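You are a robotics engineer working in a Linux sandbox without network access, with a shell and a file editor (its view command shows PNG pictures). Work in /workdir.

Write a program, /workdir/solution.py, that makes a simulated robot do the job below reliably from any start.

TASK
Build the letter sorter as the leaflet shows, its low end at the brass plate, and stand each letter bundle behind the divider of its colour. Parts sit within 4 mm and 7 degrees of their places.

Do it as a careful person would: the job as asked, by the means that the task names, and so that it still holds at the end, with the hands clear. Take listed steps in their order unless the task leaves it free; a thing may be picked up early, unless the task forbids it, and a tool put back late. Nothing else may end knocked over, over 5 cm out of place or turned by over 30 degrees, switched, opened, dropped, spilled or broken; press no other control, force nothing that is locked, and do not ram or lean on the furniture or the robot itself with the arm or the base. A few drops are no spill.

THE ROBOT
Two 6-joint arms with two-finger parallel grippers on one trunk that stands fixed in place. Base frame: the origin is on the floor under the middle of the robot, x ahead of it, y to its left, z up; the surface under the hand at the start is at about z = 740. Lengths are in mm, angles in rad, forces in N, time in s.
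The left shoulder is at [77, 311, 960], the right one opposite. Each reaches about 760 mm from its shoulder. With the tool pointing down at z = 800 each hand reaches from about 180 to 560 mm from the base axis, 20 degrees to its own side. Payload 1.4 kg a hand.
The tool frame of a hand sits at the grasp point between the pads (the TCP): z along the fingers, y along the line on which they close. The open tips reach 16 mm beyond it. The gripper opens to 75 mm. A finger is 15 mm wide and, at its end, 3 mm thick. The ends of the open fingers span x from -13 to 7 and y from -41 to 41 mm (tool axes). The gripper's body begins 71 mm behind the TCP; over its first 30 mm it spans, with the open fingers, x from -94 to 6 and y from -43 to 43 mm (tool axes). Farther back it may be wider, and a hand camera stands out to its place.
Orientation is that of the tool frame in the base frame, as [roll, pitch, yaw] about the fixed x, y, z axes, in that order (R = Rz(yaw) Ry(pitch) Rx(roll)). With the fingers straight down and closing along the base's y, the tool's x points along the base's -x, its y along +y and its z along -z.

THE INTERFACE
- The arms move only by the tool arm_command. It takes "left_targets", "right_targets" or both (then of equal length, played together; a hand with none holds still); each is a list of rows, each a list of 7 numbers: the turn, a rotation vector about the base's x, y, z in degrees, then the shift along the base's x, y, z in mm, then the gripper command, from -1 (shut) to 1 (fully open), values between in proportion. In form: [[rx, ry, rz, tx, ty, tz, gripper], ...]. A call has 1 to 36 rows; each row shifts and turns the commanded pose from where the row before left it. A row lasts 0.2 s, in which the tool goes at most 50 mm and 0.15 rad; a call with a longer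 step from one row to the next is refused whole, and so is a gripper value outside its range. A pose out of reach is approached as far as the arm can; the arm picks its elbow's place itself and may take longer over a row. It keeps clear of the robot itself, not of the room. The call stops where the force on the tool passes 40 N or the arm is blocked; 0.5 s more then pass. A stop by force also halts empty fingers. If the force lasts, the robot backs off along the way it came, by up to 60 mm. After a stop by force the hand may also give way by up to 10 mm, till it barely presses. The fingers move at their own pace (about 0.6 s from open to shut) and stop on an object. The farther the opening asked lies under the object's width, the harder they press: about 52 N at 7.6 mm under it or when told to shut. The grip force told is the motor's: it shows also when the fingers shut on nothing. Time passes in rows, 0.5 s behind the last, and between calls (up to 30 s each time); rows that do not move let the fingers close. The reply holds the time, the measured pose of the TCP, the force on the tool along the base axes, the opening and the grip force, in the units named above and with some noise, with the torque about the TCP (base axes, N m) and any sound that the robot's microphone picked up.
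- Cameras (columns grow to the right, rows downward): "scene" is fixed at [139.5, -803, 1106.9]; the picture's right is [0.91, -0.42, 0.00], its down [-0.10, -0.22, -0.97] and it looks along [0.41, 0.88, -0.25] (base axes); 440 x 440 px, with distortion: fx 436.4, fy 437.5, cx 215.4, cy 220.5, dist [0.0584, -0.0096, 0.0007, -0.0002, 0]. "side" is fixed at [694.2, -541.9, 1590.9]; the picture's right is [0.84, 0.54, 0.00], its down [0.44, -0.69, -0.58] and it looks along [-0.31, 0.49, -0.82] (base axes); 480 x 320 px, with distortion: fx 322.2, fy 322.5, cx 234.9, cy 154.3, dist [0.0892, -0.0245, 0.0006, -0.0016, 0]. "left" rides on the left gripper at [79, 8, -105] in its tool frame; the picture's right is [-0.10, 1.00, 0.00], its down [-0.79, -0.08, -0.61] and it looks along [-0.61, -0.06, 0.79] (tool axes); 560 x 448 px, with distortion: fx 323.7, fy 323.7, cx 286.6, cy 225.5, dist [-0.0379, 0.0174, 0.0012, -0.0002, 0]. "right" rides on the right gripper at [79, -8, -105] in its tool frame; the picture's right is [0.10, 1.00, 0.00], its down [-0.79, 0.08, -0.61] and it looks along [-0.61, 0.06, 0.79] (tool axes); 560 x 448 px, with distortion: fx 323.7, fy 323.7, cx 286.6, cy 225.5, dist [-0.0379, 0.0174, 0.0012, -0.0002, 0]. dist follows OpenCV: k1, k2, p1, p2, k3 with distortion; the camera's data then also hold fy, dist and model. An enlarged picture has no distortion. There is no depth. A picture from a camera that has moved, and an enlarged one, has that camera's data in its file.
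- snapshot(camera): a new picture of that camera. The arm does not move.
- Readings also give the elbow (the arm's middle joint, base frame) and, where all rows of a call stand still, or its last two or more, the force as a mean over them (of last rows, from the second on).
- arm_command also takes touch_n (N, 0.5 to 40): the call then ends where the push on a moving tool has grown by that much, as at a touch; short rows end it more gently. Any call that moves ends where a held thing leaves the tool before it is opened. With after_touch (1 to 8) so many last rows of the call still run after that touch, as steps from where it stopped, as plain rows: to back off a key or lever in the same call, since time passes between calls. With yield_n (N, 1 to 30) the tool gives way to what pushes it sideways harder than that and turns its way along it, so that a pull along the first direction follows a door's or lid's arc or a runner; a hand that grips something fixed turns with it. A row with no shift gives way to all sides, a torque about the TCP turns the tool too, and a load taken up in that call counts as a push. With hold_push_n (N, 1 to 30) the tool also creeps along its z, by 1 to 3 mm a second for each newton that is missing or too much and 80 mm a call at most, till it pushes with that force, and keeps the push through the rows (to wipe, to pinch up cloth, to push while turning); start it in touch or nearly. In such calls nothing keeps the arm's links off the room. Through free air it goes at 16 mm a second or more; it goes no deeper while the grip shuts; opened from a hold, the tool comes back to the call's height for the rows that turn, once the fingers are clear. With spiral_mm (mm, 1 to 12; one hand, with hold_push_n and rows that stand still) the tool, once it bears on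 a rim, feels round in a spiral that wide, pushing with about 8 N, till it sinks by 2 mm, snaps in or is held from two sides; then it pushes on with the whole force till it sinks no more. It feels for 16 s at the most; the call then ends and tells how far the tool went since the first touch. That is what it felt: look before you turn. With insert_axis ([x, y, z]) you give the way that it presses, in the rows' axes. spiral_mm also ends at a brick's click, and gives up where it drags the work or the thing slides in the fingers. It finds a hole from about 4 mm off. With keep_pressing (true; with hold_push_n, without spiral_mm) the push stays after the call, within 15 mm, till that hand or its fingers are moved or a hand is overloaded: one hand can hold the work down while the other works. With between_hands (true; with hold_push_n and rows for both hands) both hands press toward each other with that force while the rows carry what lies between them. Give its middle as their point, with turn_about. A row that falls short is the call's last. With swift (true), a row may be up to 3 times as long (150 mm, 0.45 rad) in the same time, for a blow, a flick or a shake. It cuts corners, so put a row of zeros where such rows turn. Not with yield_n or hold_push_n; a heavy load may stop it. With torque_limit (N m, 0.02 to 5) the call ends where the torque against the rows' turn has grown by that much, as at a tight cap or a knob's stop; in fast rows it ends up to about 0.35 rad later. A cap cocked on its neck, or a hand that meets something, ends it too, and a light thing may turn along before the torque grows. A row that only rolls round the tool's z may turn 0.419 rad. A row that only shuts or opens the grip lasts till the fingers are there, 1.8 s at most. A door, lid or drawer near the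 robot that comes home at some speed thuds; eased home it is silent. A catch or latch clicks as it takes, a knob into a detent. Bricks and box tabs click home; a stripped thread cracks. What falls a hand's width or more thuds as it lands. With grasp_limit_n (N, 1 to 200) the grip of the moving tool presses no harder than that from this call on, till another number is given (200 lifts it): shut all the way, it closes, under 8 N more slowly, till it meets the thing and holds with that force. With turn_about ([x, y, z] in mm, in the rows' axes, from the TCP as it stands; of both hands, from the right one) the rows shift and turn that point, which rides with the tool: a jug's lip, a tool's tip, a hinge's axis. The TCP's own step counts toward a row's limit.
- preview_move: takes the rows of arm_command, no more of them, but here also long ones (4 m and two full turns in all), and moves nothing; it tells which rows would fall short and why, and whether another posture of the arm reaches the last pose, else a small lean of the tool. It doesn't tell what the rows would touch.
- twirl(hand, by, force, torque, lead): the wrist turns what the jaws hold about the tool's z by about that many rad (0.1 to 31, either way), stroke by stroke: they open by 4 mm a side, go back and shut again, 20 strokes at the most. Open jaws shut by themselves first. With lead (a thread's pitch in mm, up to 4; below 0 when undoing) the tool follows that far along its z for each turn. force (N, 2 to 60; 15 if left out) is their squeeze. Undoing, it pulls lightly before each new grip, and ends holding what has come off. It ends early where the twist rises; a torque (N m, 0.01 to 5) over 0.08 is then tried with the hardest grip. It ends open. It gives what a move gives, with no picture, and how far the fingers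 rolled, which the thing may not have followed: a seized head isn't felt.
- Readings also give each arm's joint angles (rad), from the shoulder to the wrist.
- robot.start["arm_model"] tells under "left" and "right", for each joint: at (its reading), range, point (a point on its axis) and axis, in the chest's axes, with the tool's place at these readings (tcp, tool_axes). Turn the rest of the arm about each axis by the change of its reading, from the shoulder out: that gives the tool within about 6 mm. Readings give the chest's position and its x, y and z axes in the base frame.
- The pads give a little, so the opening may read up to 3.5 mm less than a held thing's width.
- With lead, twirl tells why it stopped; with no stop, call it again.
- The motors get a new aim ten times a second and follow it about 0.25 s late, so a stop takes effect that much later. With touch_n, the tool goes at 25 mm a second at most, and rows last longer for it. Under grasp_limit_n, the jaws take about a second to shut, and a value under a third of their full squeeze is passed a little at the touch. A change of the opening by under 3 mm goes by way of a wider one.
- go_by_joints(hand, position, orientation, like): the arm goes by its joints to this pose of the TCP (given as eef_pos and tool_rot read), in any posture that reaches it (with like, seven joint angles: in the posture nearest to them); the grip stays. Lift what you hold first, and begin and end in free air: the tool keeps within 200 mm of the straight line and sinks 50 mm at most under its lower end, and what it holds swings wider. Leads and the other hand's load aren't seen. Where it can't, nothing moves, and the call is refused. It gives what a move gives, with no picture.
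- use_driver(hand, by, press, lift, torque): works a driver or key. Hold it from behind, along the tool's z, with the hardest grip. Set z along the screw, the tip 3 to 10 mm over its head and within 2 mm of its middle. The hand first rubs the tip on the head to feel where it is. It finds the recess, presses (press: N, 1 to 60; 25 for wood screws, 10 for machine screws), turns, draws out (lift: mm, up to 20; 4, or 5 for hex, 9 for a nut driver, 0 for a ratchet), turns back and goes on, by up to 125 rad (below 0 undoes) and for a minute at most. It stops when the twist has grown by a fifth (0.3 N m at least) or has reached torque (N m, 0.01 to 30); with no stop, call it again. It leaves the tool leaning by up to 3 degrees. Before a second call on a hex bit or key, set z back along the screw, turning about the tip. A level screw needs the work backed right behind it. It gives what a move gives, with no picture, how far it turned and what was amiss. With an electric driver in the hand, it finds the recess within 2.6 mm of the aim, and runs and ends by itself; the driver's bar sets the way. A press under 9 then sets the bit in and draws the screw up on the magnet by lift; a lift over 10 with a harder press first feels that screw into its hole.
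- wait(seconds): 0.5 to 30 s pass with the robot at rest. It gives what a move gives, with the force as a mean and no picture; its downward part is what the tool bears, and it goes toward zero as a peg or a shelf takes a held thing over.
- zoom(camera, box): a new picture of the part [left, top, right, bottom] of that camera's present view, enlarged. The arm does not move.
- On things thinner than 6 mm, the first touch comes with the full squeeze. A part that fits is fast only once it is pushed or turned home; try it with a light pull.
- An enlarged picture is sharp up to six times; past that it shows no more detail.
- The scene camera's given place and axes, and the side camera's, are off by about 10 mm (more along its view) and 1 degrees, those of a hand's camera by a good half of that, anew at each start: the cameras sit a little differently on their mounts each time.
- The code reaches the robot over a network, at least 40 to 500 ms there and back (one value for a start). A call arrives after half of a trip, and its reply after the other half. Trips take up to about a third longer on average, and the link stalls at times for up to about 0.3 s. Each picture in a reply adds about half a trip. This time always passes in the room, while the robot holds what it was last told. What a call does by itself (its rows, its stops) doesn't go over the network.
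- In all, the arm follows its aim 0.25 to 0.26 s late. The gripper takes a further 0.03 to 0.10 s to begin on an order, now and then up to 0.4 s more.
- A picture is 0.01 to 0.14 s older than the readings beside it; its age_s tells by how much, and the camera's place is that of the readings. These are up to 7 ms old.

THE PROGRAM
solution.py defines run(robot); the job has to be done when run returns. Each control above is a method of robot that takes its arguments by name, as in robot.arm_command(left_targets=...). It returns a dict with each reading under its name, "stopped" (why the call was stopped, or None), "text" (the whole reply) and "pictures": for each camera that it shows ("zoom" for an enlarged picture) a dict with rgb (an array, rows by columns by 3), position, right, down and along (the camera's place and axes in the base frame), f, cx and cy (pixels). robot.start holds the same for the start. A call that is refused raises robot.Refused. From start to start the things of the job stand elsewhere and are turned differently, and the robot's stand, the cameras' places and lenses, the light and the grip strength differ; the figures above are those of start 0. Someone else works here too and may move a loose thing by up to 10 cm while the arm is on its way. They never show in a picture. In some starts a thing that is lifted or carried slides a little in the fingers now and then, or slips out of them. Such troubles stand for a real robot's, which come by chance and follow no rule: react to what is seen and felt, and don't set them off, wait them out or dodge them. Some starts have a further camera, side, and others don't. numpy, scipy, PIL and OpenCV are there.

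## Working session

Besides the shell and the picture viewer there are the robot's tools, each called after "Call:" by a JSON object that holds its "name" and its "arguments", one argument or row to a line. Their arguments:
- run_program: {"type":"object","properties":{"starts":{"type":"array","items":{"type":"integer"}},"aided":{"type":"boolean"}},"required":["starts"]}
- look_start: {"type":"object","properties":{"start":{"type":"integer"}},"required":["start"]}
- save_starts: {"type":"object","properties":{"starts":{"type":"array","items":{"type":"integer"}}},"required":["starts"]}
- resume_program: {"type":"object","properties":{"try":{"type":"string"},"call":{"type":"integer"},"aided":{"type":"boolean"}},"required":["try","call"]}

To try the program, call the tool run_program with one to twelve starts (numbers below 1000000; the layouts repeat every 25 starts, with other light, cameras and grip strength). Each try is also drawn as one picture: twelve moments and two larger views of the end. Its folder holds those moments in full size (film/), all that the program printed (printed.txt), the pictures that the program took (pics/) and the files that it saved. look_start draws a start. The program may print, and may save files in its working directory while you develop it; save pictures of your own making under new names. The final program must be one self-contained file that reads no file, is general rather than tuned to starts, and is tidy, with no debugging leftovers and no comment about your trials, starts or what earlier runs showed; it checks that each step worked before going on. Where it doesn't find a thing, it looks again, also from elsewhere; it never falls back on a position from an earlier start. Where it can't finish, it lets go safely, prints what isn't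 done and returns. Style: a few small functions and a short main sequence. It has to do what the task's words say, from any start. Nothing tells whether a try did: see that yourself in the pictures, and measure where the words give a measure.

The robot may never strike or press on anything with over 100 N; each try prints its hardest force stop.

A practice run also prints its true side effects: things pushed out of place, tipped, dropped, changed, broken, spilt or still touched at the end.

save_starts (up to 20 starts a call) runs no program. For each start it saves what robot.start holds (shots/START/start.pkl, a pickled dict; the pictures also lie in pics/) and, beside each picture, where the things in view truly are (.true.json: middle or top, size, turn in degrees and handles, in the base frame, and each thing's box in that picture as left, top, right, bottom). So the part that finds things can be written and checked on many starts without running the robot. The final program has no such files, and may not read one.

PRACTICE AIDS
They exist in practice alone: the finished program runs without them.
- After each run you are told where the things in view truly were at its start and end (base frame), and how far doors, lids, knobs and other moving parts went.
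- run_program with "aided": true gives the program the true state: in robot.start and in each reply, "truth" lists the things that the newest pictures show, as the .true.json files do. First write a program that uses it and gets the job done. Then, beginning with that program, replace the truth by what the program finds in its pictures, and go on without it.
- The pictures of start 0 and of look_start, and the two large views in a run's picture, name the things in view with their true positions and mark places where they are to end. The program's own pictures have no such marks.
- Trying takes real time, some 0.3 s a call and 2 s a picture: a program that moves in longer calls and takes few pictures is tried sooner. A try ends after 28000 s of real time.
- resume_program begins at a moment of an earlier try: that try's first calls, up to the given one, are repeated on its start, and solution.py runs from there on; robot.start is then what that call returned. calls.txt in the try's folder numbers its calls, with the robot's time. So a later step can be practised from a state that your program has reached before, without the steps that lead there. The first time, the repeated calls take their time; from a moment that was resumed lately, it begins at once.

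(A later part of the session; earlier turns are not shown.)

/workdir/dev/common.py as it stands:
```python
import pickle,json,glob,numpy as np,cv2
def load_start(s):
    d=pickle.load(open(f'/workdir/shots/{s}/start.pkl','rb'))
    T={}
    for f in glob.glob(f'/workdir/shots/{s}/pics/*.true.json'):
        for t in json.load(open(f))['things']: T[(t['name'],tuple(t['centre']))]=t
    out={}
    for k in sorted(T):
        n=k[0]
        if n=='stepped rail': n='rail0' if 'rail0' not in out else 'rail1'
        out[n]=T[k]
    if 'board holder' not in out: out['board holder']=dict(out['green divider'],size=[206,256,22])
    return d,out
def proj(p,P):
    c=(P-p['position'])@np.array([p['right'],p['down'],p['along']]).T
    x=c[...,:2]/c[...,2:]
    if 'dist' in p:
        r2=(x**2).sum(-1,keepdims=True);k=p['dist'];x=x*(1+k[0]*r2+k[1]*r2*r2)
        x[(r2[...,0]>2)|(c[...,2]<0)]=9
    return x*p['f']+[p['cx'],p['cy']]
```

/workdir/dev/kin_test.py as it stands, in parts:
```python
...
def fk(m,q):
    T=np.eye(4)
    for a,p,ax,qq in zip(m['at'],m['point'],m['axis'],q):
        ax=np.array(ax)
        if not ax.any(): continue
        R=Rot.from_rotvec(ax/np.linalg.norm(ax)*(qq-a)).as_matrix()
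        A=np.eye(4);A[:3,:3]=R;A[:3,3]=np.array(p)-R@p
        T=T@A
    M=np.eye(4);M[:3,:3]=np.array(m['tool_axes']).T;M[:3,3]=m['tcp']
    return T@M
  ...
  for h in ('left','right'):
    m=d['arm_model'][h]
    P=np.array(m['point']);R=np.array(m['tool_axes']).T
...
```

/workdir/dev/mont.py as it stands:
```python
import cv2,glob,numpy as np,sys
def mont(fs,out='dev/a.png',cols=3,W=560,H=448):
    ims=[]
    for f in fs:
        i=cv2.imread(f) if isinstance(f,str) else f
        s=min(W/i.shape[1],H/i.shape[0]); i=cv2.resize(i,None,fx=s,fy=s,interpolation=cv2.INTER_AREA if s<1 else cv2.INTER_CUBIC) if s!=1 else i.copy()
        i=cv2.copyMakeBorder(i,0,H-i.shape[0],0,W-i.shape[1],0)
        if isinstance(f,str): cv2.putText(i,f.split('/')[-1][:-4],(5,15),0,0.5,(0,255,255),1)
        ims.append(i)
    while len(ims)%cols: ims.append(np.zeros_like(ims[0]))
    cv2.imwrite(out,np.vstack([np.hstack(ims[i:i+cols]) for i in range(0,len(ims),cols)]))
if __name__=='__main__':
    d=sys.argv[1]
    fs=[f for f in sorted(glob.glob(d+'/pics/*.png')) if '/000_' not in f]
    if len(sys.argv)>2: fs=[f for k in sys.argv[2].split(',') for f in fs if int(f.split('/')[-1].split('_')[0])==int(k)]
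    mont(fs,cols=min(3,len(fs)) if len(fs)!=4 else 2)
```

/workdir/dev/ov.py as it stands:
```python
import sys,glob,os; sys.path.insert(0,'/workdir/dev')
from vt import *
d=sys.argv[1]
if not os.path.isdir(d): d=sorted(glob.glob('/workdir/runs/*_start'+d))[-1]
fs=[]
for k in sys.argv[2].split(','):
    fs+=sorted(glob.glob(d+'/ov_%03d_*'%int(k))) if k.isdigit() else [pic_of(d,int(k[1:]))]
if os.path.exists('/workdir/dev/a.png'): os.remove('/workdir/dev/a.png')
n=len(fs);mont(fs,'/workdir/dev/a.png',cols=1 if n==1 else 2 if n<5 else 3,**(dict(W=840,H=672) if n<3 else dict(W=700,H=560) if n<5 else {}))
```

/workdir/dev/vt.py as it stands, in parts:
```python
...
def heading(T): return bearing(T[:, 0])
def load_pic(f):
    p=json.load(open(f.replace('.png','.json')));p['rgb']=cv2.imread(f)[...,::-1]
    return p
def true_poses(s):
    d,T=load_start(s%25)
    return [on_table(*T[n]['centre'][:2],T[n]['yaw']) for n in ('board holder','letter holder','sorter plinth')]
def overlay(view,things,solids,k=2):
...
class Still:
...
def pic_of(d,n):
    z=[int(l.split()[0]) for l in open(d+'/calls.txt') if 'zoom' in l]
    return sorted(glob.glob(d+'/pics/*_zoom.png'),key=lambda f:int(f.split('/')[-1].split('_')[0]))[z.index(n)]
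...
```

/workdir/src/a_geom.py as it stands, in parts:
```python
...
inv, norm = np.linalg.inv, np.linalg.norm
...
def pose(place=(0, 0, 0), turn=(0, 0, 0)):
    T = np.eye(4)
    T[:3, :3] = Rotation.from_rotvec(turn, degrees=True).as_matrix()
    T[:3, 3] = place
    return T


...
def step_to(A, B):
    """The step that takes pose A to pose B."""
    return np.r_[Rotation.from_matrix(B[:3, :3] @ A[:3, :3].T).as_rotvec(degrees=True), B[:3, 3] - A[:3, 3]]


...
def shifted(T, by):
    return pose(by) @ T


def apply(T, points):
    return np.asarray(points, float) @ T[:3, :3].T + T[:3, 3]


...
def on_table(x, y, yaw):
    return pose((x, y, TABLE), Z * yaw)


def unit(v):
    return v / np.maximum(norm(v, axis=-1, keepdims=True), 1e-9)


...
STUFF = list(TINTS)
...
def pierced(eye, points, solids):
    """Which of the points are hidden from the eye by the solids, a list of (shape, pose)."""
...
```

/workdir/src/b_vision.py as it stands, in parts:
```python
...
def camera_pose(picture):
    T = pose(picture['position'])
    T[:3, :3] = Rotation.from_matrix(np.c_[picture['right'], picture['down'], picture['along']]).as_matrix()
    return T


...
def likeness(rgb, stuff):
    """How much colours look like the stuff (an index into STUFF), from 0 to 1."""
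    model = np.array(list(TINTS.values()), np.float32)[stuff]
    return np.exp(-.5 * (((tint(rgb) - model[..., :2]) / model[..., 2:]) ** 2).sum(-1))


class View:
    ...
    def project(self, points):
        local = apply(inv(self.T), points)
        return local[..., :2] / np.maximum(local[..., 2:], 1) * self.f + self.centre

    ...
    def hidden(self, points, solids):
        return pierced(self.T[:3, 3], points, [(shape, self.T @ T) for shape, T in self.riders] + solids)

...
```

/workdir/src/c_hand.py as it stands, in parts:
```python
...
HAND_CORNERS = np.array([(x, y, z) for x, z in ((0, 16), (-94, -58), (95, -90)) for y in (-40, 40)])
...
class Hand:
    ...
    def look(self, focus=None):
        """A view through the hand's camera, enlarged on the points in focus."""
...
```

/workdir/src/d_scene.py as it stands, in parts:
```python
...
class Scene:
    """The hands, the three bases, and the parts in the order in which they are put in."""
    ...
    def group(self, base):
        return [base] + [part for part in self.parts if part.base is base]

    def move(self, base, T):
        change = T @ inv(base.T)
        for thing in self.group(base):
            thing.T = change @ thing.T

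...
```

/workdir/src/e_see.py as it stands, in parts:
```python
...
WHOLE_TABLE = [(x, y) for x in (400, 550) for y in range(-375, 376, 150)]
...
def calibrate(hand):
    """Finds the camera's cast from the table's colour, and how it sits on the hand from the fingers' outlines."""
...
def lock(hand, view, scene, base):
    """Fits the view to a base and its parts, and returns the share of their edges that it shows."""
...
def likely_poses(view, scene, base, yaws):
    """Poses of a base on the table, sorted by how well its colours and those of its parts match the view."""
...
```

View /workdir/dev/a.png

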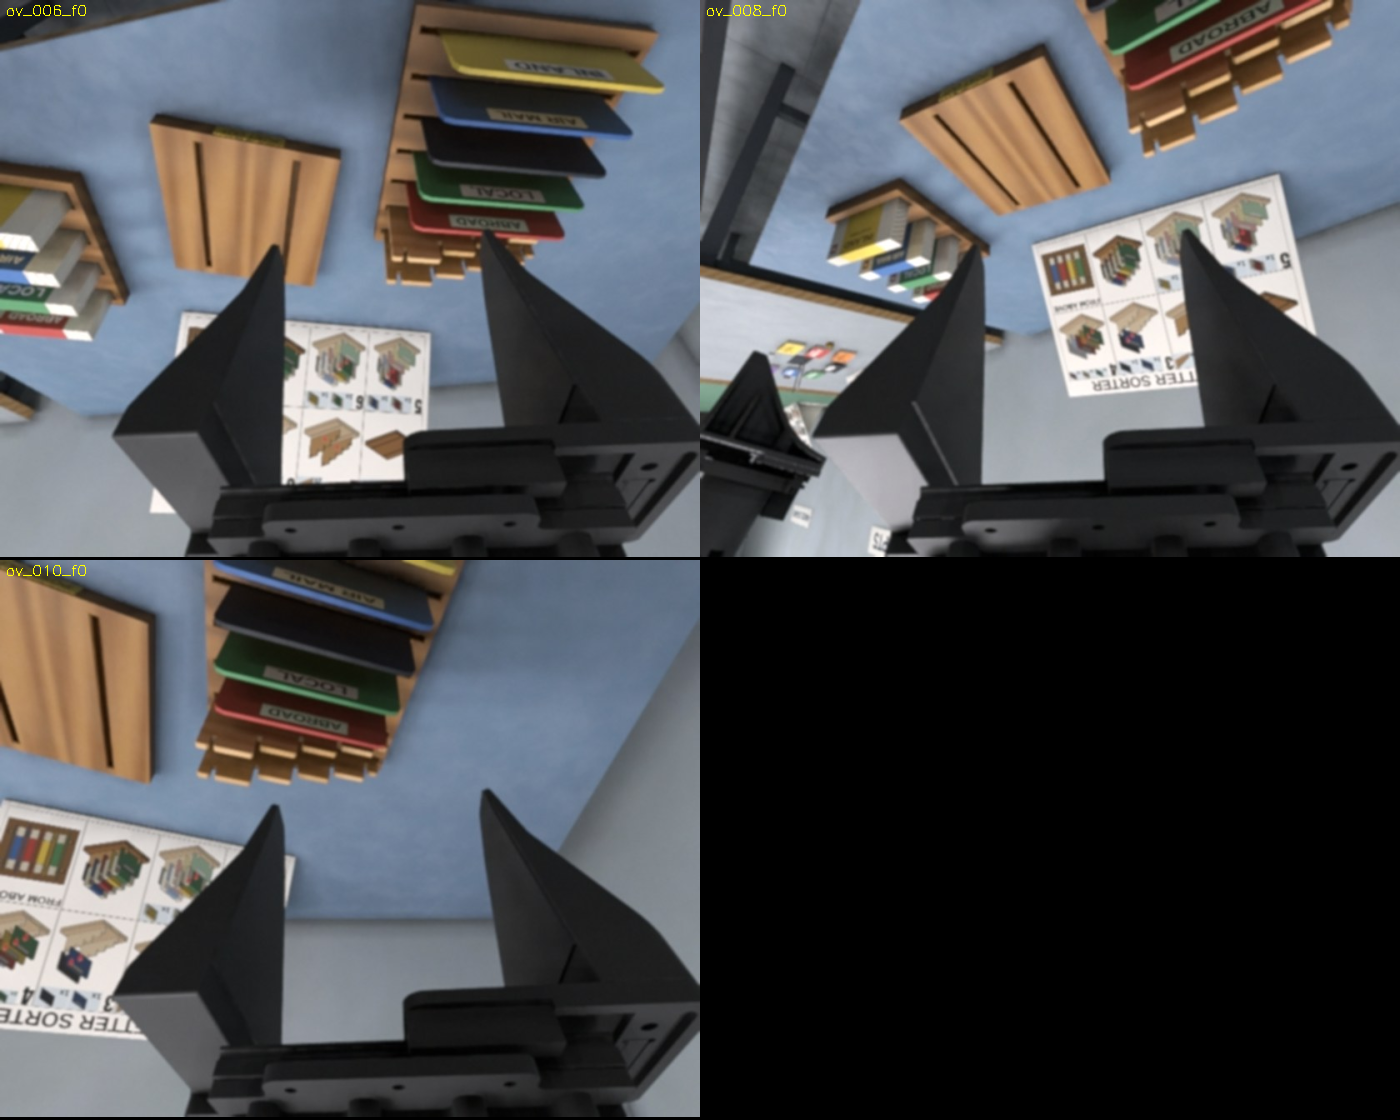

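```bash
cd /workdir/runs && tail -22 019_start5/log.txt | cut -c1-170; sed -n '/^298 /,/^318 /p' 019_start11/log.txt | cut -c1-150 | head -60
```

```text
246  460    follow l 3 -> [327.6 -18.3 826] lag [0 0.3 -0.4 -0.7 0.7 -3.4] F [-1 0 5]
247  460    sight r plinth 0.94 (9 7 8 9 9 9) e [2.9 -0.4 -0.8 3.3 6.6 1.6] err [7.9 2.3] -0.5
248  460    watch 0.81 0.91 off [-0.2 -0.2 0 -1.5 0.7 -1] hold [0.2 0.2 -0.6 1.6 0.3 -1.2] err [-1.7 0.6 -1] yaw -0.0 tilt 0
248  460    let_go
249  463     grip l 16 -> 16.2
250  466     follow l 4 -> [328.8 -19.4 892.8] lag [0 0.3 -0.4 -1.4 0.3 2.2] F [0 0 -1]
251  466   sight r plinth 0.94 (9 8 8 8 9 9 9) e [2.9 -0.4 -0.8 3.3 6.6 1.4] err [8 2.5] -0.5
251  466  build yellow divider
251  466   slide board holder [0 0 0 50 -45 0]
252  472    follow l 19 -> [349.8 289.1 963.8] lag [-0.1 0.1 -0.8 -0.5 -0.3 1.2] F [0 0 -0]
252  472    take left yellow divider x 0 lean 0
253  472     sight l board 0.88 (8 9) e [-2.3 -3.6 1 12.1 -3.5 -0.9] err [15 1.3] -0.6
254  476     follow l 6 -> [350.4 286.1 870.1] lag [0.3 0.3 0.8 -0.3 0.6 -2.2] F [0 -1 1]
255  476     sight l board 0.61 (6 4) e [-2.8 -3 1 10.8 -4.6 0.5] err [10 -2.3] -0.3
255  476     !! take the board holder is not where it was
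255  476    !! slide the board holder is not where it was
255  476   !! build the board holder is not where it was
255  476  recover
256  482   follow l 23 -> [270.8 168.8 1034.2] lag [0 0.4 0.7 0.1 1.5 -0.3] F [-1 1 -2]
257  483   follow l 1 -> [270.2 167.6 1034.7] lag [-0.3 0.4 0.3 0.6 1.2 -0.5] F [0 0 -0]
257  483   !! recover the left hand has been held up on its way
257  483  Traceback (most recent call last): File "solution.py", line 1182, in persist return task(scene, *arguments) File "solution.py", line 1257, in g try: r = f(*a, *
298  611   sight r plinth 0.95 (9 8 8 8 9 9 9 9) e [0.1 -1.1 -1.2 0.5 -1.5 3.3] err [4.8 -2] 0.0
298  611  build red bundle
298  611   slide letter holder [0 0 0 -60 0 0]
299  618    TEXT right hand out of reach, approached as far as the arm can: row 21 (row 21: the arm would meet the other arm; short by 8.0 mm and 0.10
300  620    follow r 1 -> [386.7 -256 960.6] lag [1.4 0.6 -5.4 7.7 -1.4 0] F [1 0 0]
300  620    !! follow the right arm has come to the end of its reach
300  620    !! slide the right arm has come to the end of its reach
300  620   !! build the right arm has come to the end of its reach
300  620  recover
300  620  build red bundle
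300  620   plinth_slide None
300  620   slide letter holder [0 0 0 -60 0 0]
301  631    follow r 27 -> [432.7 -260.3 959.2] lag [-1.8 -0.5 -4.9 7 -2.7 0.9] F [1 1 1]
301  631    take right yellow bundle x 0 lean 0
302  631     sight r letter 0.96 (9 9 9 9 9) e [0.5 -1.7 -1.2 1.5 -0.8 1.6] err [5.1 0.8] 0.7
303  635     follow r 6 -> [433.8 -261.9 868.5] lag [0.1 -0.2 -0.3 0.5 0.6 -2.3] F [0 0 0]
304  635     sight r letter 0.90 (8 6 7 9 9) e [0.2 -1.8 -1.2 1.7 -1.3 1.2] err [4.6 -2.2] 0.4
305  638     follow r 3 -> [434.7 -263.4 823.9] lag [0.3 0.1 -0.4 0 0.6 -2.1] F [0 0 1]
306  639     grip r 0 -> 21.7
306  639    take width 21.7 off [0.3 0.2 -0.1 0.1 0.4 0]
307  641    follow r 1 -> [425.7 -262.5 824.5] lag [0.3 3.9 -0.8 -16 -0.3 -2.3] F [4 0 1]
308  643    follow r 1 -> [420.5 -262.7 824.4] lag [0.1 8.2 -1.5 -35.8 -0.4 -2.5] F [7 -1 1]
309  645    follow r 1 -> [403.9 -262.3 823.1] lag [0.2 10.4 -2.5 -44.2 -1.1 -1.3] F [8 -1 4]
310  647    follow r 1 -> [383.6 -263.2 823.2] lag [0.1 11.2 -3.4 -48.8 -0.9 -0.2] F [6 -1 5]
311  649    follow r 1 -> [370.5 -263.5 823.6] lag [-0.1 10.2 -3.5 -44.7 -0.6 1.1] F [9 1 3]
312  650    TEXT right hand out of reach, approached as far as the arm can: row 4 (row 4: the arm would meet the other arm; short by 7.0 mm and 0.035 
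313  651    follow r 1 -> [373.2 -265.1 824.4] lag [-0.2 0.1 0.1 -1.3 1.6 -0.5] F [0 -1 -1]
313  651    !! follow the right arm has come to the end of its reach
313  651    !! slide the right arm has come to the end of its reach
313  651   !! build the right arm has come to the end of its reach
313  651  recover
313  651  build red bundle
313  651   plinth_slide None
314  662   TEXT right hand out of reach, approached as far as the arm can: row 2 (row 2: the arm would meet the other arm; short by 17.0 mm and 0.0 ra
315  663   follow r 1 -> [362.1 -268 812.7] lag [0.3 -0.7 0.1 2.2 1.8 14.2] F [1 0 1]
315  663   !! follow the right arm has come to the end of its reach
315  663   !! build the right arm has come to the end of its reach
315  663  recover
315  663  build red bundle
315  663   plinth_slide None
316  676   follow r 18 -> [528.8 -327.4 965.2] lag [0.3 -2.3 0.4 10.1 2 15.4] F [0 0 1]
317  680   follow l 14 -> [308.5 119.5 1033.1] lag [-0.3 0 0 -1.9 -1.4 -0.4] F [2 0 1]
317  680   take right red bundle x 44 lean 10
318  680    sight r letter 0.88 (7 9 9 9 8) e [0 -1.3 -1.2 0.9 -1.6 1.9] err [3.7 -1.1] -0.4
```

```bash
cd /workdir/dev && cat > t12.py <<'E'
from vt import *
d='/workdir/runs/019_start10'
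st=Still(10,pic_of(d,2));sc=Scene(st);h=sc.hands[0]
h.look  # noqa
p=load_pic(pic_of(d,2));h.read=camera_pose(p)@inv(h.given_mount)
print(calibrate(h),h.balance)
st.f=pic_of(d,6);p=load_pic(st.f);h.read=camera_pose(p)@inv(h.given_mount)
v=h.look();cam=v.T
b=sc.holders[0];P=likely_poses(v,sc,b,range(0,360,8))
for T in P[:10]: print(T[:2,3],round(heading(T)))
sc.move(b,true_poses(10)[0]);print(lock(h,v,sc,b),step_to(cam,v.T))
cv2.imwrite('a.png',overlay(v,sc.group(b),sc.things,1.5))
v.T=cam;sc.move(b,P[0]);cv2.imwrite('b.png',overlay(v,sc.group(b),sc.things,1.5))
mont(['a.png','b.png'],'a.png',cols=2,W=700,H=560)
E
python3 t12.py
```

```text
True [1.15 1.12 1.18]
[448.   3.] -16
[448.   3.] 160
[448.   3.] -32
[448.   3.] -24
[448.   3.] 168
[424.  -3.] 136
[436.   3.] -40
[436.  -3.] -56
[448.   3.] 152
[478.  -3.] -40
0.7533721283087346 [ 0.51 -0.17 -0.54 -2.77 -0.9  -1.93]
```

View /workdir/dev/a.png

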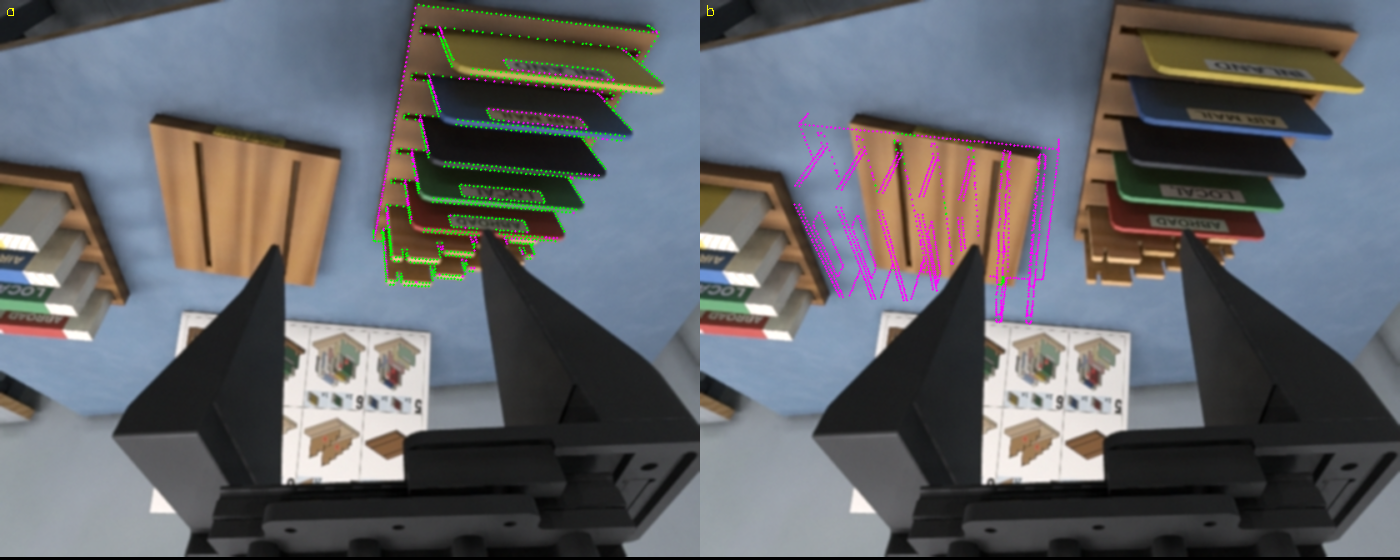

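```bash
cd /workdir/dev && cat > t13.py <<'E'
from vt import *
import re
seen=set()
def variants(view, scene, base, yaws):
    small = cv2.resize(view.rgb, None, fx=.25, fy=.25, interpolation=cv2.INTER_AREA)
    maps = np.stack([likeness(small, stuff) for stuff in range(len(STUFF))])
    pixels = np.indices(small.shape[:2]).reshape(2, -1).T[:, ::-1] * 4 + 1.5
    rays = np.c_[(pixels - view.centre) / view.f, np.ones(len(pixels))]
    maps[:, view.hidden(apply(view.T, 500 * rays), []).reshape(small.shape[:2])] = .25
    maps[:, [0, -1]] = maps[:, :, [0, -1]] = .25
    eye, grid = view.T[:3, 3], np.mgrid[-72:73:12, -72:73:12, :1].reshape(3, -1).T
    found=[]
    for T in (on_table(*centre, yaw) for centre in WHOLE_TABLE for yaw in yaws):
        solids = [(thing.shape, T @ thing.seat) for thing in scene.group(base)]
        spots = np.concatenate([np.c_[apply(at, shape.spots[:, :3]), shape.spots[:, 3:6] @ at[:3, :3].T,
                                      shape.spots[:, 6]] for shape, at in solids])
        weight = (spots[:, 3:6] * unit(eye - spots[:, :3])).sum(1)
        seen = weight > .15
        seen[seen] = ~pierced(eye, spots[seen, :3], solids)
        pixels = np.clip(view.project(spots[seen, :3] + grid[:, None]), 0, view.size - 1).astype(int) // 4
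        stuff=spots[seen, 6].astype(int);w=weight[seen]
        M=maps[stuff, pixels[..., 1], pixels[..., 0]]
        per=(stuff[:,None]==np.unique(stuff))*w[:,None];means=M@per/per.sum(0)
        tw=np.sqrt(per.sum(0));tw/=tw.sum()
        scores=[M@w/w.sum(),means.mean(1),np.sqrt(means).mean(1),np.sqrt(means)@tw,np.log(means+.05)@tw]
        found.append([(s.max(),shifted(T,grid[s.argmax()])) for s in scores])
    return [sorted(c,key=lambda i:-i[0]) for c in zip(*found)]
ds=sorted(glob.glob('/workdir/runs/01[2-9]_*'))[::-1]
for d in ds[int(sys.argv[1])::2]:
    s=int(d.split('start')[-1])
    if not os.path.exists(d+'/log.txt'): continue
    log=open(d+'/log.txt').read()
    cal=re.findall(r'^ *(\d+) +\d+ +calibrate (\w+) True',log,re.M)[:2];se=re.findall(r'^ *(\d+) +\d+ +search (board holder|plinth|letter holder)',log,re.M)[:4]
    if len(cal)<2: continue
    st=Still(s);sc=Scene(st);H={h.name:h for h in sc.hands}
    for n,name in cal:
        st.f=pic_of(d,int(n));p=load_pic(st.f);h=H[name];h.read=camera_pose(p)@inv(h.given_mount);calibrate(h)
    TP=dict(zip(['board holder','letter holder','plinth'],true_poses(s)));o='%s '%d[-12:];done=set()
    for n,name in se:
        if name in done: continue
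        done.add(name)
        st.f=pic_of(d,int(n));p=load_pic(st.f);h=sc.hands[int(p['position'][1]<0)];h.read=camera_pose(p)@inv(h.given_mount)
        b=[b for b in sc.bases if b.name==name][0];per=180 if name=='plinth' else 360
        V=variants(h.look(),sc,b,range(0,per,8));o+=' | '+name[:3]
        for v in V:
            ok=[norm(T[:2,3]-TP[name][:2,3])<40 and abs((heading(T)-heading(TP[name])+per/2)%per-per/2)<7 for _,T in v]
            far=max(sc_ for sc_,T in v if norm(T[:2,3]-TP[name][:2,3])>80)
            r=ok.index(True) if any(ok) else -1
            o+=' %d(%.2f)'%(r,v[r][0]-far)
    print(o,flush=True)
E
(python3 t13.py 0 > /tmp/a.txt 2>&1 & python3 t13.py 1 > /tmp/b.txt 2>&1; wait; cat /tmp/a.txt /tmp/b.txt)
```

```text
s/019_start9  | boa 2(-0.03) 0(0.06) 0(0.04) 1(-0.01) 1(-0.04) | pli 0(0.28) 0(0.28) 0(0.17) 0(0.17) 0(0.39) | let 0(0.09) 0(0.17) 0(0.16) 0(0.14) 0(0.41)
s/019_start7  | boa 0(0.02) 0(0.05) 0(0.04) 0(0.01) 0(0.00) | pli 3(0.28) 3(0.22) 3(0.16) 3(0.20) 3(0.48) | let 0(0.14) 0(0.12) 0(0.08) 0(0.14) 0(0.37)
s/019_start2  | boa 0(0.14) 0(0.16) 0(0.11) 0(0.08) 0(0.20) | pli 3(0.14) 2(0.10) 2(0.07) 3(0.11) 3(0.25) | let 0(0.07) 0(0.07) 0(0.07) 0(0.09) 0(0.26)
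/019_start10  | boa 47(-0.14) 1(-0.00) 0(0.01) 7(-0.06) 5(-0.19)
s/014_start2  | boa 0(0.15) 0(0.20) 0(0.13) 0(0.10) 0(0.23) | pli 3(0.13) 1(0.10) 1(0.09) 2(0.11) 3(0.23) | let 0(0.08) 0(0.09) 0(0.07) 0(0.10) 0(0.28)
s/014_start1  | boa 28(-0.07) 6(-0.08) 5(-0.06) 8(-0.03) 6(-0.08) | pli 8(0.21) 7(0.13) 6(0.08) 7(0.10) 7(0.24) | let 0(0.11) 210(-0.11) 170(-0.09) 168(-0.07) 182(-0.23)
s/013_start4  | boa 0(0.07) 0(0.12) 0(0.08) 0(0.05) 0(0.13) | pli 0(0.17) 0(0.21) 1(0.13) 1(0.12) 0(0.28) | let 0(0.11) 0(0.21) 0(0.16) 0(0.18) 0(0.52)
/013_start23  | boa 0(0.14) 0(0.12) 0(0.10) 0(0.06) 0(0.18) | pli 0(0.10) 0(0.06) 0(0.06) 0(0.07) 0(0.18) | let 0(0.14) 0(0.16) 0(0.12) 0(0.17) 0(0.47)
s/013_start1  | boa 25(-0.08) 2(-0.07) 2(-0.05) 5(-0.02) 3(-0.03) | pli 9(0.19) 9(0.13) 9(0.09) 8(0.11) 9(0.29) | let 0(0.06) 55(-0.07) 35(-0.05) 34(-0.04) 39(-0.12)
s/012_start4  | boa 0(0.06) 0(0.11) 0(0.08) 0(0.04) 0(0.12) | pli 0(0.19) 0(0.21) 0(0.13) 0(0.14) 0(0.31) | let 0(0.11) 0(0.21) 0(0.17) 0(0.18) 0(0.51)
s/012_start1  | boa 19(-0.08) 3(-0.08) 2(-0.05) 7(-0.03) 6(-0.06) | pli 6(0.19) 6(0.13) 6(0.09) 6(0.10) 6(0.25) | let 1(0.09) 92(-0.06) 110(-0.06) 135(-0.06) 160(-0.22)
s/019_start8  | boa 1(-0.00) 0(0.09) 0(0.07) 0(0.00) 0(0.01) | pli 0(0.28) 0(0.19) 0(0.13) 0(0.16) 0(0.39) | let 0(0.17) 0(0.29) 0(0.22) 0(0.24) 0(0.67)
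s/019_start5  | boa 0(0.07) 0(0.18) 0(0.14) 0(0.08) 0(0.23) | pli 0(0.25) 0(0.27) 0(0.16) 0(0.16) 0(0.35) | let 0(0.11) 0(0.17) 0(0.12) 0(0.16) 0(0.45)
/019_start11  | boa 0(0.03) 0(0.05) 0(0.04) 1(-0.00) 1(-0.01) | pli 0(0.20) 0(0.16) 0(0.11) 0(0.14) 0(0.31) | let 0(0.11) 0(0.16) 0(0.12) 0(0.15) 0(0.41)
s/019_start1  | boa 25(-0.06) 6(-0.09) 5(-0.06) 5(-0.02) 6(-0.06) | pli 6(0.21) 6(0.15) 6(0.09) 6(0.11) 6(0.26) | let 1(0.09) 1(0.14) 1(0.10) 1(0.13) 1(0.37)
/014_start12  | boa 6(-0.06) 2(-0.01) 2(-0.00) 2(-0.05) 3(-0.15) | pli 1(0.09) 1(0.18) 1(0.09) 1(0.07) 1(0.15)
s/014_start0  | boa 0(0.05) 0(0.12) 0(0.08) 0(0.02) 0(0.05) | pli 0(0.31) 0(0.29) 0(0.19) 0(0.19) 0(0.43) | let 0(0.07) 0(0.05) 0(0.03) 0(0.10) 0(0.29)
s/013_start3  | boa 0(0.04) 0(0.17) 0(0.13) 0(0.06) 0(0.15) | pli 0(0.36) 0(0.31) 0(0.23) 0(0.23) 0(0.51) | let 0(0.18) 0(0.15) 0(0.10) 0(0.17) 0(0.44)
s/013_start2  | boa 0(0.15) 0(0.21) 0(0.14) 0(0.10) 0(0.24) | pli 3(0.14) 1(0.09) 2(0.06) 3(0.12) 3(0.26) | let 0(0.08) 0(0.03) 0(0.02) 0(0.07) 0(0.21)
s/013_start0  | boa 0(0.07) 0(0.12) 0(0.08) 0(0.03) 0(0.06) | pli 0(0.30) 0(0.29) 0(0.19) 0(0.18) 0(0.42) | let 0(0.03) 1(-0.00) 1(-0.00) 0(0.06) 0(0.20)
s/012_start3  | boa 0(0.04) 0(0.15) 0(0.12) 0(0.05) 0(0.12) | pli 0(0.37) 0(0.31) 0(0.23) 0(0.23) 0(0.52) | let 0(0.17) 0(0.15) 0(0.10) 0(0.17) 0(0.43)
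s/012_start0  | boa 0(0.08) 0(0.14) 0(0.11) 0(0.04) 0(0.08) | pli 0(0.31) 0(0.28) 0(0.19) 0(0.19) 0(0.43) | let 0(0.06) 1(-0.02) 1(-0.02) 0(0.07) 0(0.19)
```

```bash
cd /workdir/runs && sed -n '/^187 /,/^222 /p' 019_start9/log.txt | cut -c1-165 | head -70; cd ..;  python3 dev/ov.py runs/019_start5 255
```

```text
187  407    sight l board 0.93 (9 9 8) e [-0.8 -0.9 -1.7 1.7 -11.6 0.6] err [0.1 -10.1] -1.3
188  412    follow l 6 -> [424.5 175.9 867.4] lag [0.2 0.2 0.1 1.4 0.2 0.5] F [0 0 1]
189  412    sight l board 0.84 (8 9 8) e [-0.8 -1.1 -1.7 2 -11.5 0.5] err [0.8 -10.2] -1.3
190  416    follow l 3 -> [428.6 176 807.8] lag [0 0 -0.3 -0.2 0.1 0.7] F [0 -1 1]
191  417    grip l 0 -> 3.2
191  417   take width 3.2 off [0.2 0.2 -0.3 2.8 1.8 0.5]
192  419   follow l 2 -> [428.2 176.1 830.1] lag [0 -0.1 -0.2 0.2 0 3.4] F [0 0 0]
193  419   sight r plinth 0.89 (8 8 8 7 9 9) e [1 3.9 -1.7 -0.1 -4.1 -3.3] err [1.9 -6.2] -0.2
193  419   put green divider
194  426    follow l 22 -> [275.5 -47.1 1017.1] lag [-0.3 -0.1 0.1 -0.2 -0.1 1.2] F [-1 1 -0]
195  426    sight r plinth 0.92 (8 8 9 8 9 9) e [1 3.9 -1.7 -0.1 -4.1 -3.4] err [1.4 -6] -0.2
196  426    watch 0.73 0.60 off [7.3 -13.7 -3.9 -15.4 2.7 206.6] hold [0 0 0 1.2 -0.7 -4.5] err [-17.9 7.2 15] yaw -4.8 tilt 12
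197  432    follow l 9 -> [281.5 -57.3 896.2] lag [0.4 0.4 -0.4 1.3 -0.2 -1] F [1 -1 -0]
198  432    sight r plinth 0.82 (8 6 8 8 9 7) e [1 3.9 -1.7 -0.1 -4.1 -3.2] err [1.6 -6] -0.2
198  432    !! watch the green divider is not seen in the hand
198  432    !! put the green divider is not seen in the hand
198  432   !! build the green divider is not seen in the hand
198  432  recover
198  432  build green divider
198  432   plinth_slide None
199  442   follow r 7 -> [310.2 -252.1 985.4] lag [0.1 0.6 -0.4 -0.5 1.2 -0.5] F [0 0 1]
200  442   sight r plinth 0.85 (8 8 8 8 9 8) e [0.5 3.6 -1.7 0.1 -4.4 -0.2] err [0.6 -4.8] -0.2
200  442   put green divider
201  445    TEXT left hand out of reach, approached as far as the arm can: row 3 (row 3: the arm would meet the other arm; short by 20.0 mm and 0.035 rad) [[1.12, 0.
202  446    follow l 1 -> [281.9 -58.8 889.6] lag [-1.6 -0.8 0 0.5 0.7 21.3] F [1 -1 1]
202  446    !! follow the left arm has come to the end of its reach
202  446    !! put the left arm has come to the end of its reach
202  446   !! build the left arm has come to the end of its reach
202  446  recover
202  446  build green divider
202  446   plinth_slide None
203  455   follow r 5 -> [273.4 -250 1013.6] lag [0 -0.4 -0.1 -0.6 -1.5 0.8] F [0 0 1]
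204  455   sight r plinth 0.78 (8 6 7 8 6 8) e [0.2 4 -1.7 -0.3 -4.5 -1.4] err [1 -4] -0.0
204  455   put green divider
205  458    TEXT left hand out of reach, approached as far as the arm can: row 3 (row 3: the arm would meet the other arm; short by 4.0 mm and 0.0 rad) [[1.12, 0.9, 
206  459    follow l 1 -> [280.5 -59.6 891.9] lag [-1.9 -0.9 0.1 0.1 1.3 23.5] F [0 2 -1]
206  459    !! follow the left arm has come to the end of its reach
206  459    !! put the left arm has come to the end of its reach
206  459   !! build the left arm has come to the end of its reach
206  459  recover
206  459  build green divider
206  459   plinth_slide None
207  467   follow r 4 -> [291.8 -250.3 984.6] lag [0.1 0.1 0.4 -0.5 1.6 0] F [0 0 1]
208  467   sight r plinth 0.79 (8 7 7 8 6 9) e [0.4 3.9 -1.7 -0.2 -4.4 -0.9] err [1.4 -5.9] -0.3
208  467   put green divider
209  470    TEXT left hand out of reach, approached as far as the arm can: row 2 (row 2: the arm would meet the other arm; short by 6.0 mm and 0.0 rad) [[1.13, 0.94,
210  471    follow l 1 -> [281.6 -63.1 876.4] lag [-2.2 -1.1 -0.1 -1.7 2.6 25.3] F [-1 1 8]
210  471    !! follow the left arm has come to the end of its reach
210  471    !! put the left arm has come to the end of its reach
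210  471   !! build the left arm has come to the end of its reach
210  471  recover
210  471  build green divider
210  471   plinth_slide None
211  478   TEXT right hand out of reach, approached as far as the arm can: row 3 (row 3: the arm would meet the other arm; short by 11.0 mm and 0.052 rad) [[1.13, 1.
212  480   follow r 1 -> [293.7 -249.7 983.2] lag [0 0 -3.1 -10.5 -0.8 1.5] F [0 1 0]
212  480   !! follow the right arm has come to the end of its reach
212  480   !! build the right arm has come to the end of its reach
212  480  recover
212  480  build green divider
212  480   plinth_slide None
213  487   TEXT right hand out of reach, approached as far as the arm can: row 3 (row 3: the arm would meet the other arm; short by 6.0 mm and 0.035 rad) [[1.13, 1.0
214  488   follow r 1 -> [299 -247.4 983.6] lag [-0.1 -0.1 -4.7 -15.7 -2.3 0.9] F [0 1 -1]
214  488   !! follow the right arm has come to the end of its reach
214  488   !! build the right arm has come to the end of its reach
214  488  recover
214  488  build green divider
214  488   plinth_slide None
215  497   follow r 5 -> [253.2 -278.9 991] lag [0.2 0.4 -5.2 -16.8 -1.4 0] F [1 1 1]
216  497   sight r plinth 0.82 (9 4 8 7 7 8) e [1.2 3.8 -1.7 -0.1 -4 0.1] err [-0.3 -7.3] -0.2
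216  497   put green divider
```

View /workdir/dev/a.png

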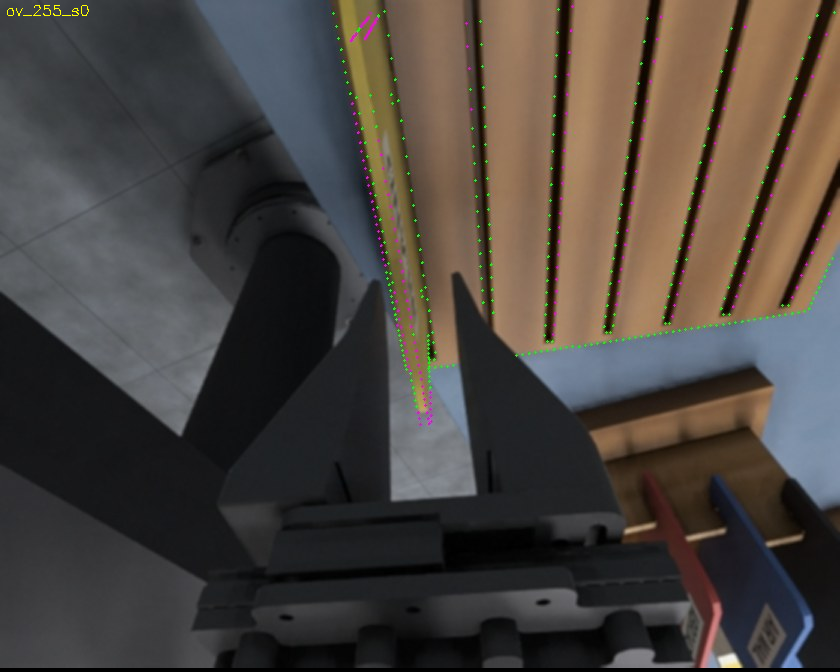

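```bash
cd /workdir/dev && cat > t14.py <<'E'
from vt import *
import re,ast
st,_=load_start(0);AM=st['arm_model']
def fk(name,q):
    m=AM[name];T=np.eye(4);pts=[]
    J=m['joints'] if 'joints' in m else None
    for j,a in zip(J,q):
        p,ax=np.array(j['point'],float),np.array(j['axis'],float)
        pts.append(apply(T,p));T=T@pose(p)@pose(turn=ax*np.degrees(a-j['at']))@pose(-p)
    tool=pose(m['tcp']);tool[:3,:3]=np.array(m['tool_axes']).T
    return shifted(T@tool,960*Z),np.array(pts)+960*Z
print(AM['left'].keys())
P=np.r_[HAND_CORNERS,[(-44,0,-166),(-44,0,-240)]]
for f in sorted(glob.glob('/workdir/runs/019*/log.txt')):
    for l in open(f):
        if 'other arm' in l:
            q=ast.literal_eval(l[l.index('[['):]);(A,a),(B,b)=fk('left',q[0]),fk('right',q[1])
            pa,pb=apply(A,P),apply(B,P);D=norm(pa[:,None]-pb,axis=-1);D2=norm((pa[:,None]-pb)[...,:2],axis=-1)
            print(f[-16:-8],l[:4],A[:3,3].round(),B[:3,3].round(),'3d %d'%D.min(),np.unravel_index(D.argmin(),D.shape),'2d %d'%D2.min(),np.unravel_index(D2.argmin(),D.shape),'wrists',pa[6].round(),pb[6].round(), 'old %d'%norm((pb[:6]-A[:3,3])[:,:2],axis=1).min())
E
python3 t14.py
```

```text
dict_keys(['at', 'range', 'point', 'axis', 'slides', 'tcp', 'tool_axes'])Traceback (most recent call last):
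  File "/workdir/dev/t14.py", line 17, in <module>
    q=ast.literal_eval(l[l.index('[['):]);(A,a),(B,b)=fk('left',q[0]),fk('right',q[1])
                                                      ~~^^^^^^^^^^^^^
  File "/workdir/dev/t14.py", line 7, in fk
    for j,a in zip(J,q):
               ~~~^^^^^
TypeError: 'NoneType' object is not iterable
```

```bash
cd /workdir/dev && python3 - <<'E'
s=open('t14.py').read()
s=s.replace("J=m['joints'] if 'joints' in m else None","J=[dict(at=a,point=p,axis=x) for a,p,x in zip(m['at'],m['point'],m['axis'])]")
open('t14.py','w').write(s)
E
python3 t14.py; python3 - <<'E'
import sys;sys.path.insert(0,'/workdir/dev')
from common import load_start
print(load_start(0)[0]['arm_model']['left'])
E
```

```text
dict_keys(['at', 'range', 'point', 'axis', 'slides', 'tcp', 'tool_axes'])
_start11 299  [353. -41. 918.] [ 395. -258.  959.] 3d 64 (3, 5) 2d 24 (3, 5) wrists [ 337.  -80. 1084.] [ 395. -283. 1129.] old 113
_start11 312  [353. -41. 918.] [ 371. -261.  822.] 3d 79 (3, 6) 2d 38 (3, 3) wrists [ 337.  -80. 1084.] [ 382. -218.  988.] old 123
_start11 314  [353. -41. 918.] [ 361. -264.  826.] 3d 80 (3, 6) 2d 47 (3, 3) wrists [ 337.  -80. 1084.] [ 378. -219.  991.] old 126
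9_start7 246  [365.  -5. 916.] [ 415. -248.  959.] 3d 89 (3, 5) 2d 55 (3, 5) wrists [ 365.  -54. 1080.] [ 416. -275. 1129.] old 145
9_start7 248  [365.  -5. 916.] [ 414. -250.  961.] 3d 89 (3, 5) 2d 55 (3, 5) wrists [ 365.  -54. 1080.] [ 418. -275. 1131.] old 147
9_start7 250  [365.  -5. 916.] [ 414. -251.  961.] 3d 87 (3, 5) 2d 54 (3, 5) wrists [ 365.  -54. 1080.] [ 418. -275. 1131.] old 148
9_start7 252  [365.  -6. 920.] [ 414. -242.  962.] 3d 77 (3, 5) 2d 43 (3, 5) wrists [ 364.  -53. 1085.] [ 419. -264. 1132.] old 141
9_start9 201  [274. -68. 892.] [ 309. -247.  988.] 3d 83 (3, 0) 2d 49 (3, 2) wrists [ 267. -127. 1053.] [ 314. -310. 1148.] old 143
9_start9 205  [271. -67. 897.] [ 274. -244. 1014.] 3d 65 (7, 3) 2d 29 (2, 3) wrists [ 266. -126. 1058.] [ 270. -289. 1180.] old 126
9_start9 209  [268. -71. 884.] [ 293. -246.  986.] 3d 70 (7, 3) 2d 43 (3, 2) wrists [ 264. -132. 1044.] [ 290. -307. 1147.] old 133
9_start9 211  [270. -74. 860.] [ 284. -246.  987.] 3d 56 (7, 3) 2d 35 (3, 2) wrists [ 268. -142. 1017.] [ 279. -309. 1147.] old 131
9_start9 213  [270. -74. 860.] [ 283. -246.  985.] 3d 57 (7, 3) 2d 34 (3, 2) wrists [ 268. -142. 1017.] [ 280. -309. 1145.] old 131
{'at': [-0.59236, 0.08029, 0.0, 1.80921, 1.24669, 1.58162, -0.58992], 'range': [[-2.58309, 3.01942], [-1.53589, 2.05949], [0.0, 0.0], [0.03491, 3.05433], [-1.53589, 1.53589], [0.03491, 3.10669], [-2.05949, 2.05949]], 'point': [[60.0, 300.0, -40.9], [76.6, 311.1, 0.0], [76.6, 311.1, 0.0], [94.2, 323.0, 263.2], [302.8, 463.4, 243.3], [335.9, 485.6, 169.6], [303.0, 464.0, 134.1]], 'axis': [[0.0, 0.0, -1.0], [-0.5583, 0.8296, 0.0], [0.0, 0.0, 0.0], [-0.5583, 0.8296, 0.0], [-0.5583, 0.8296, 0.0], [0.8296, 0.5583, 0.0053], [0.0017, -0.0119, 0.9999]], 'slides': [False, False, False, False, False, False, False], 'tcp':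 [258.8, 465.5, 3.1], 'tool_axes': [[-1.0, -0.0025, 0.0016], [-0.0025, 0.9999, 0.0119], [-0.0017, 0.0119, -0.9999]]}
```

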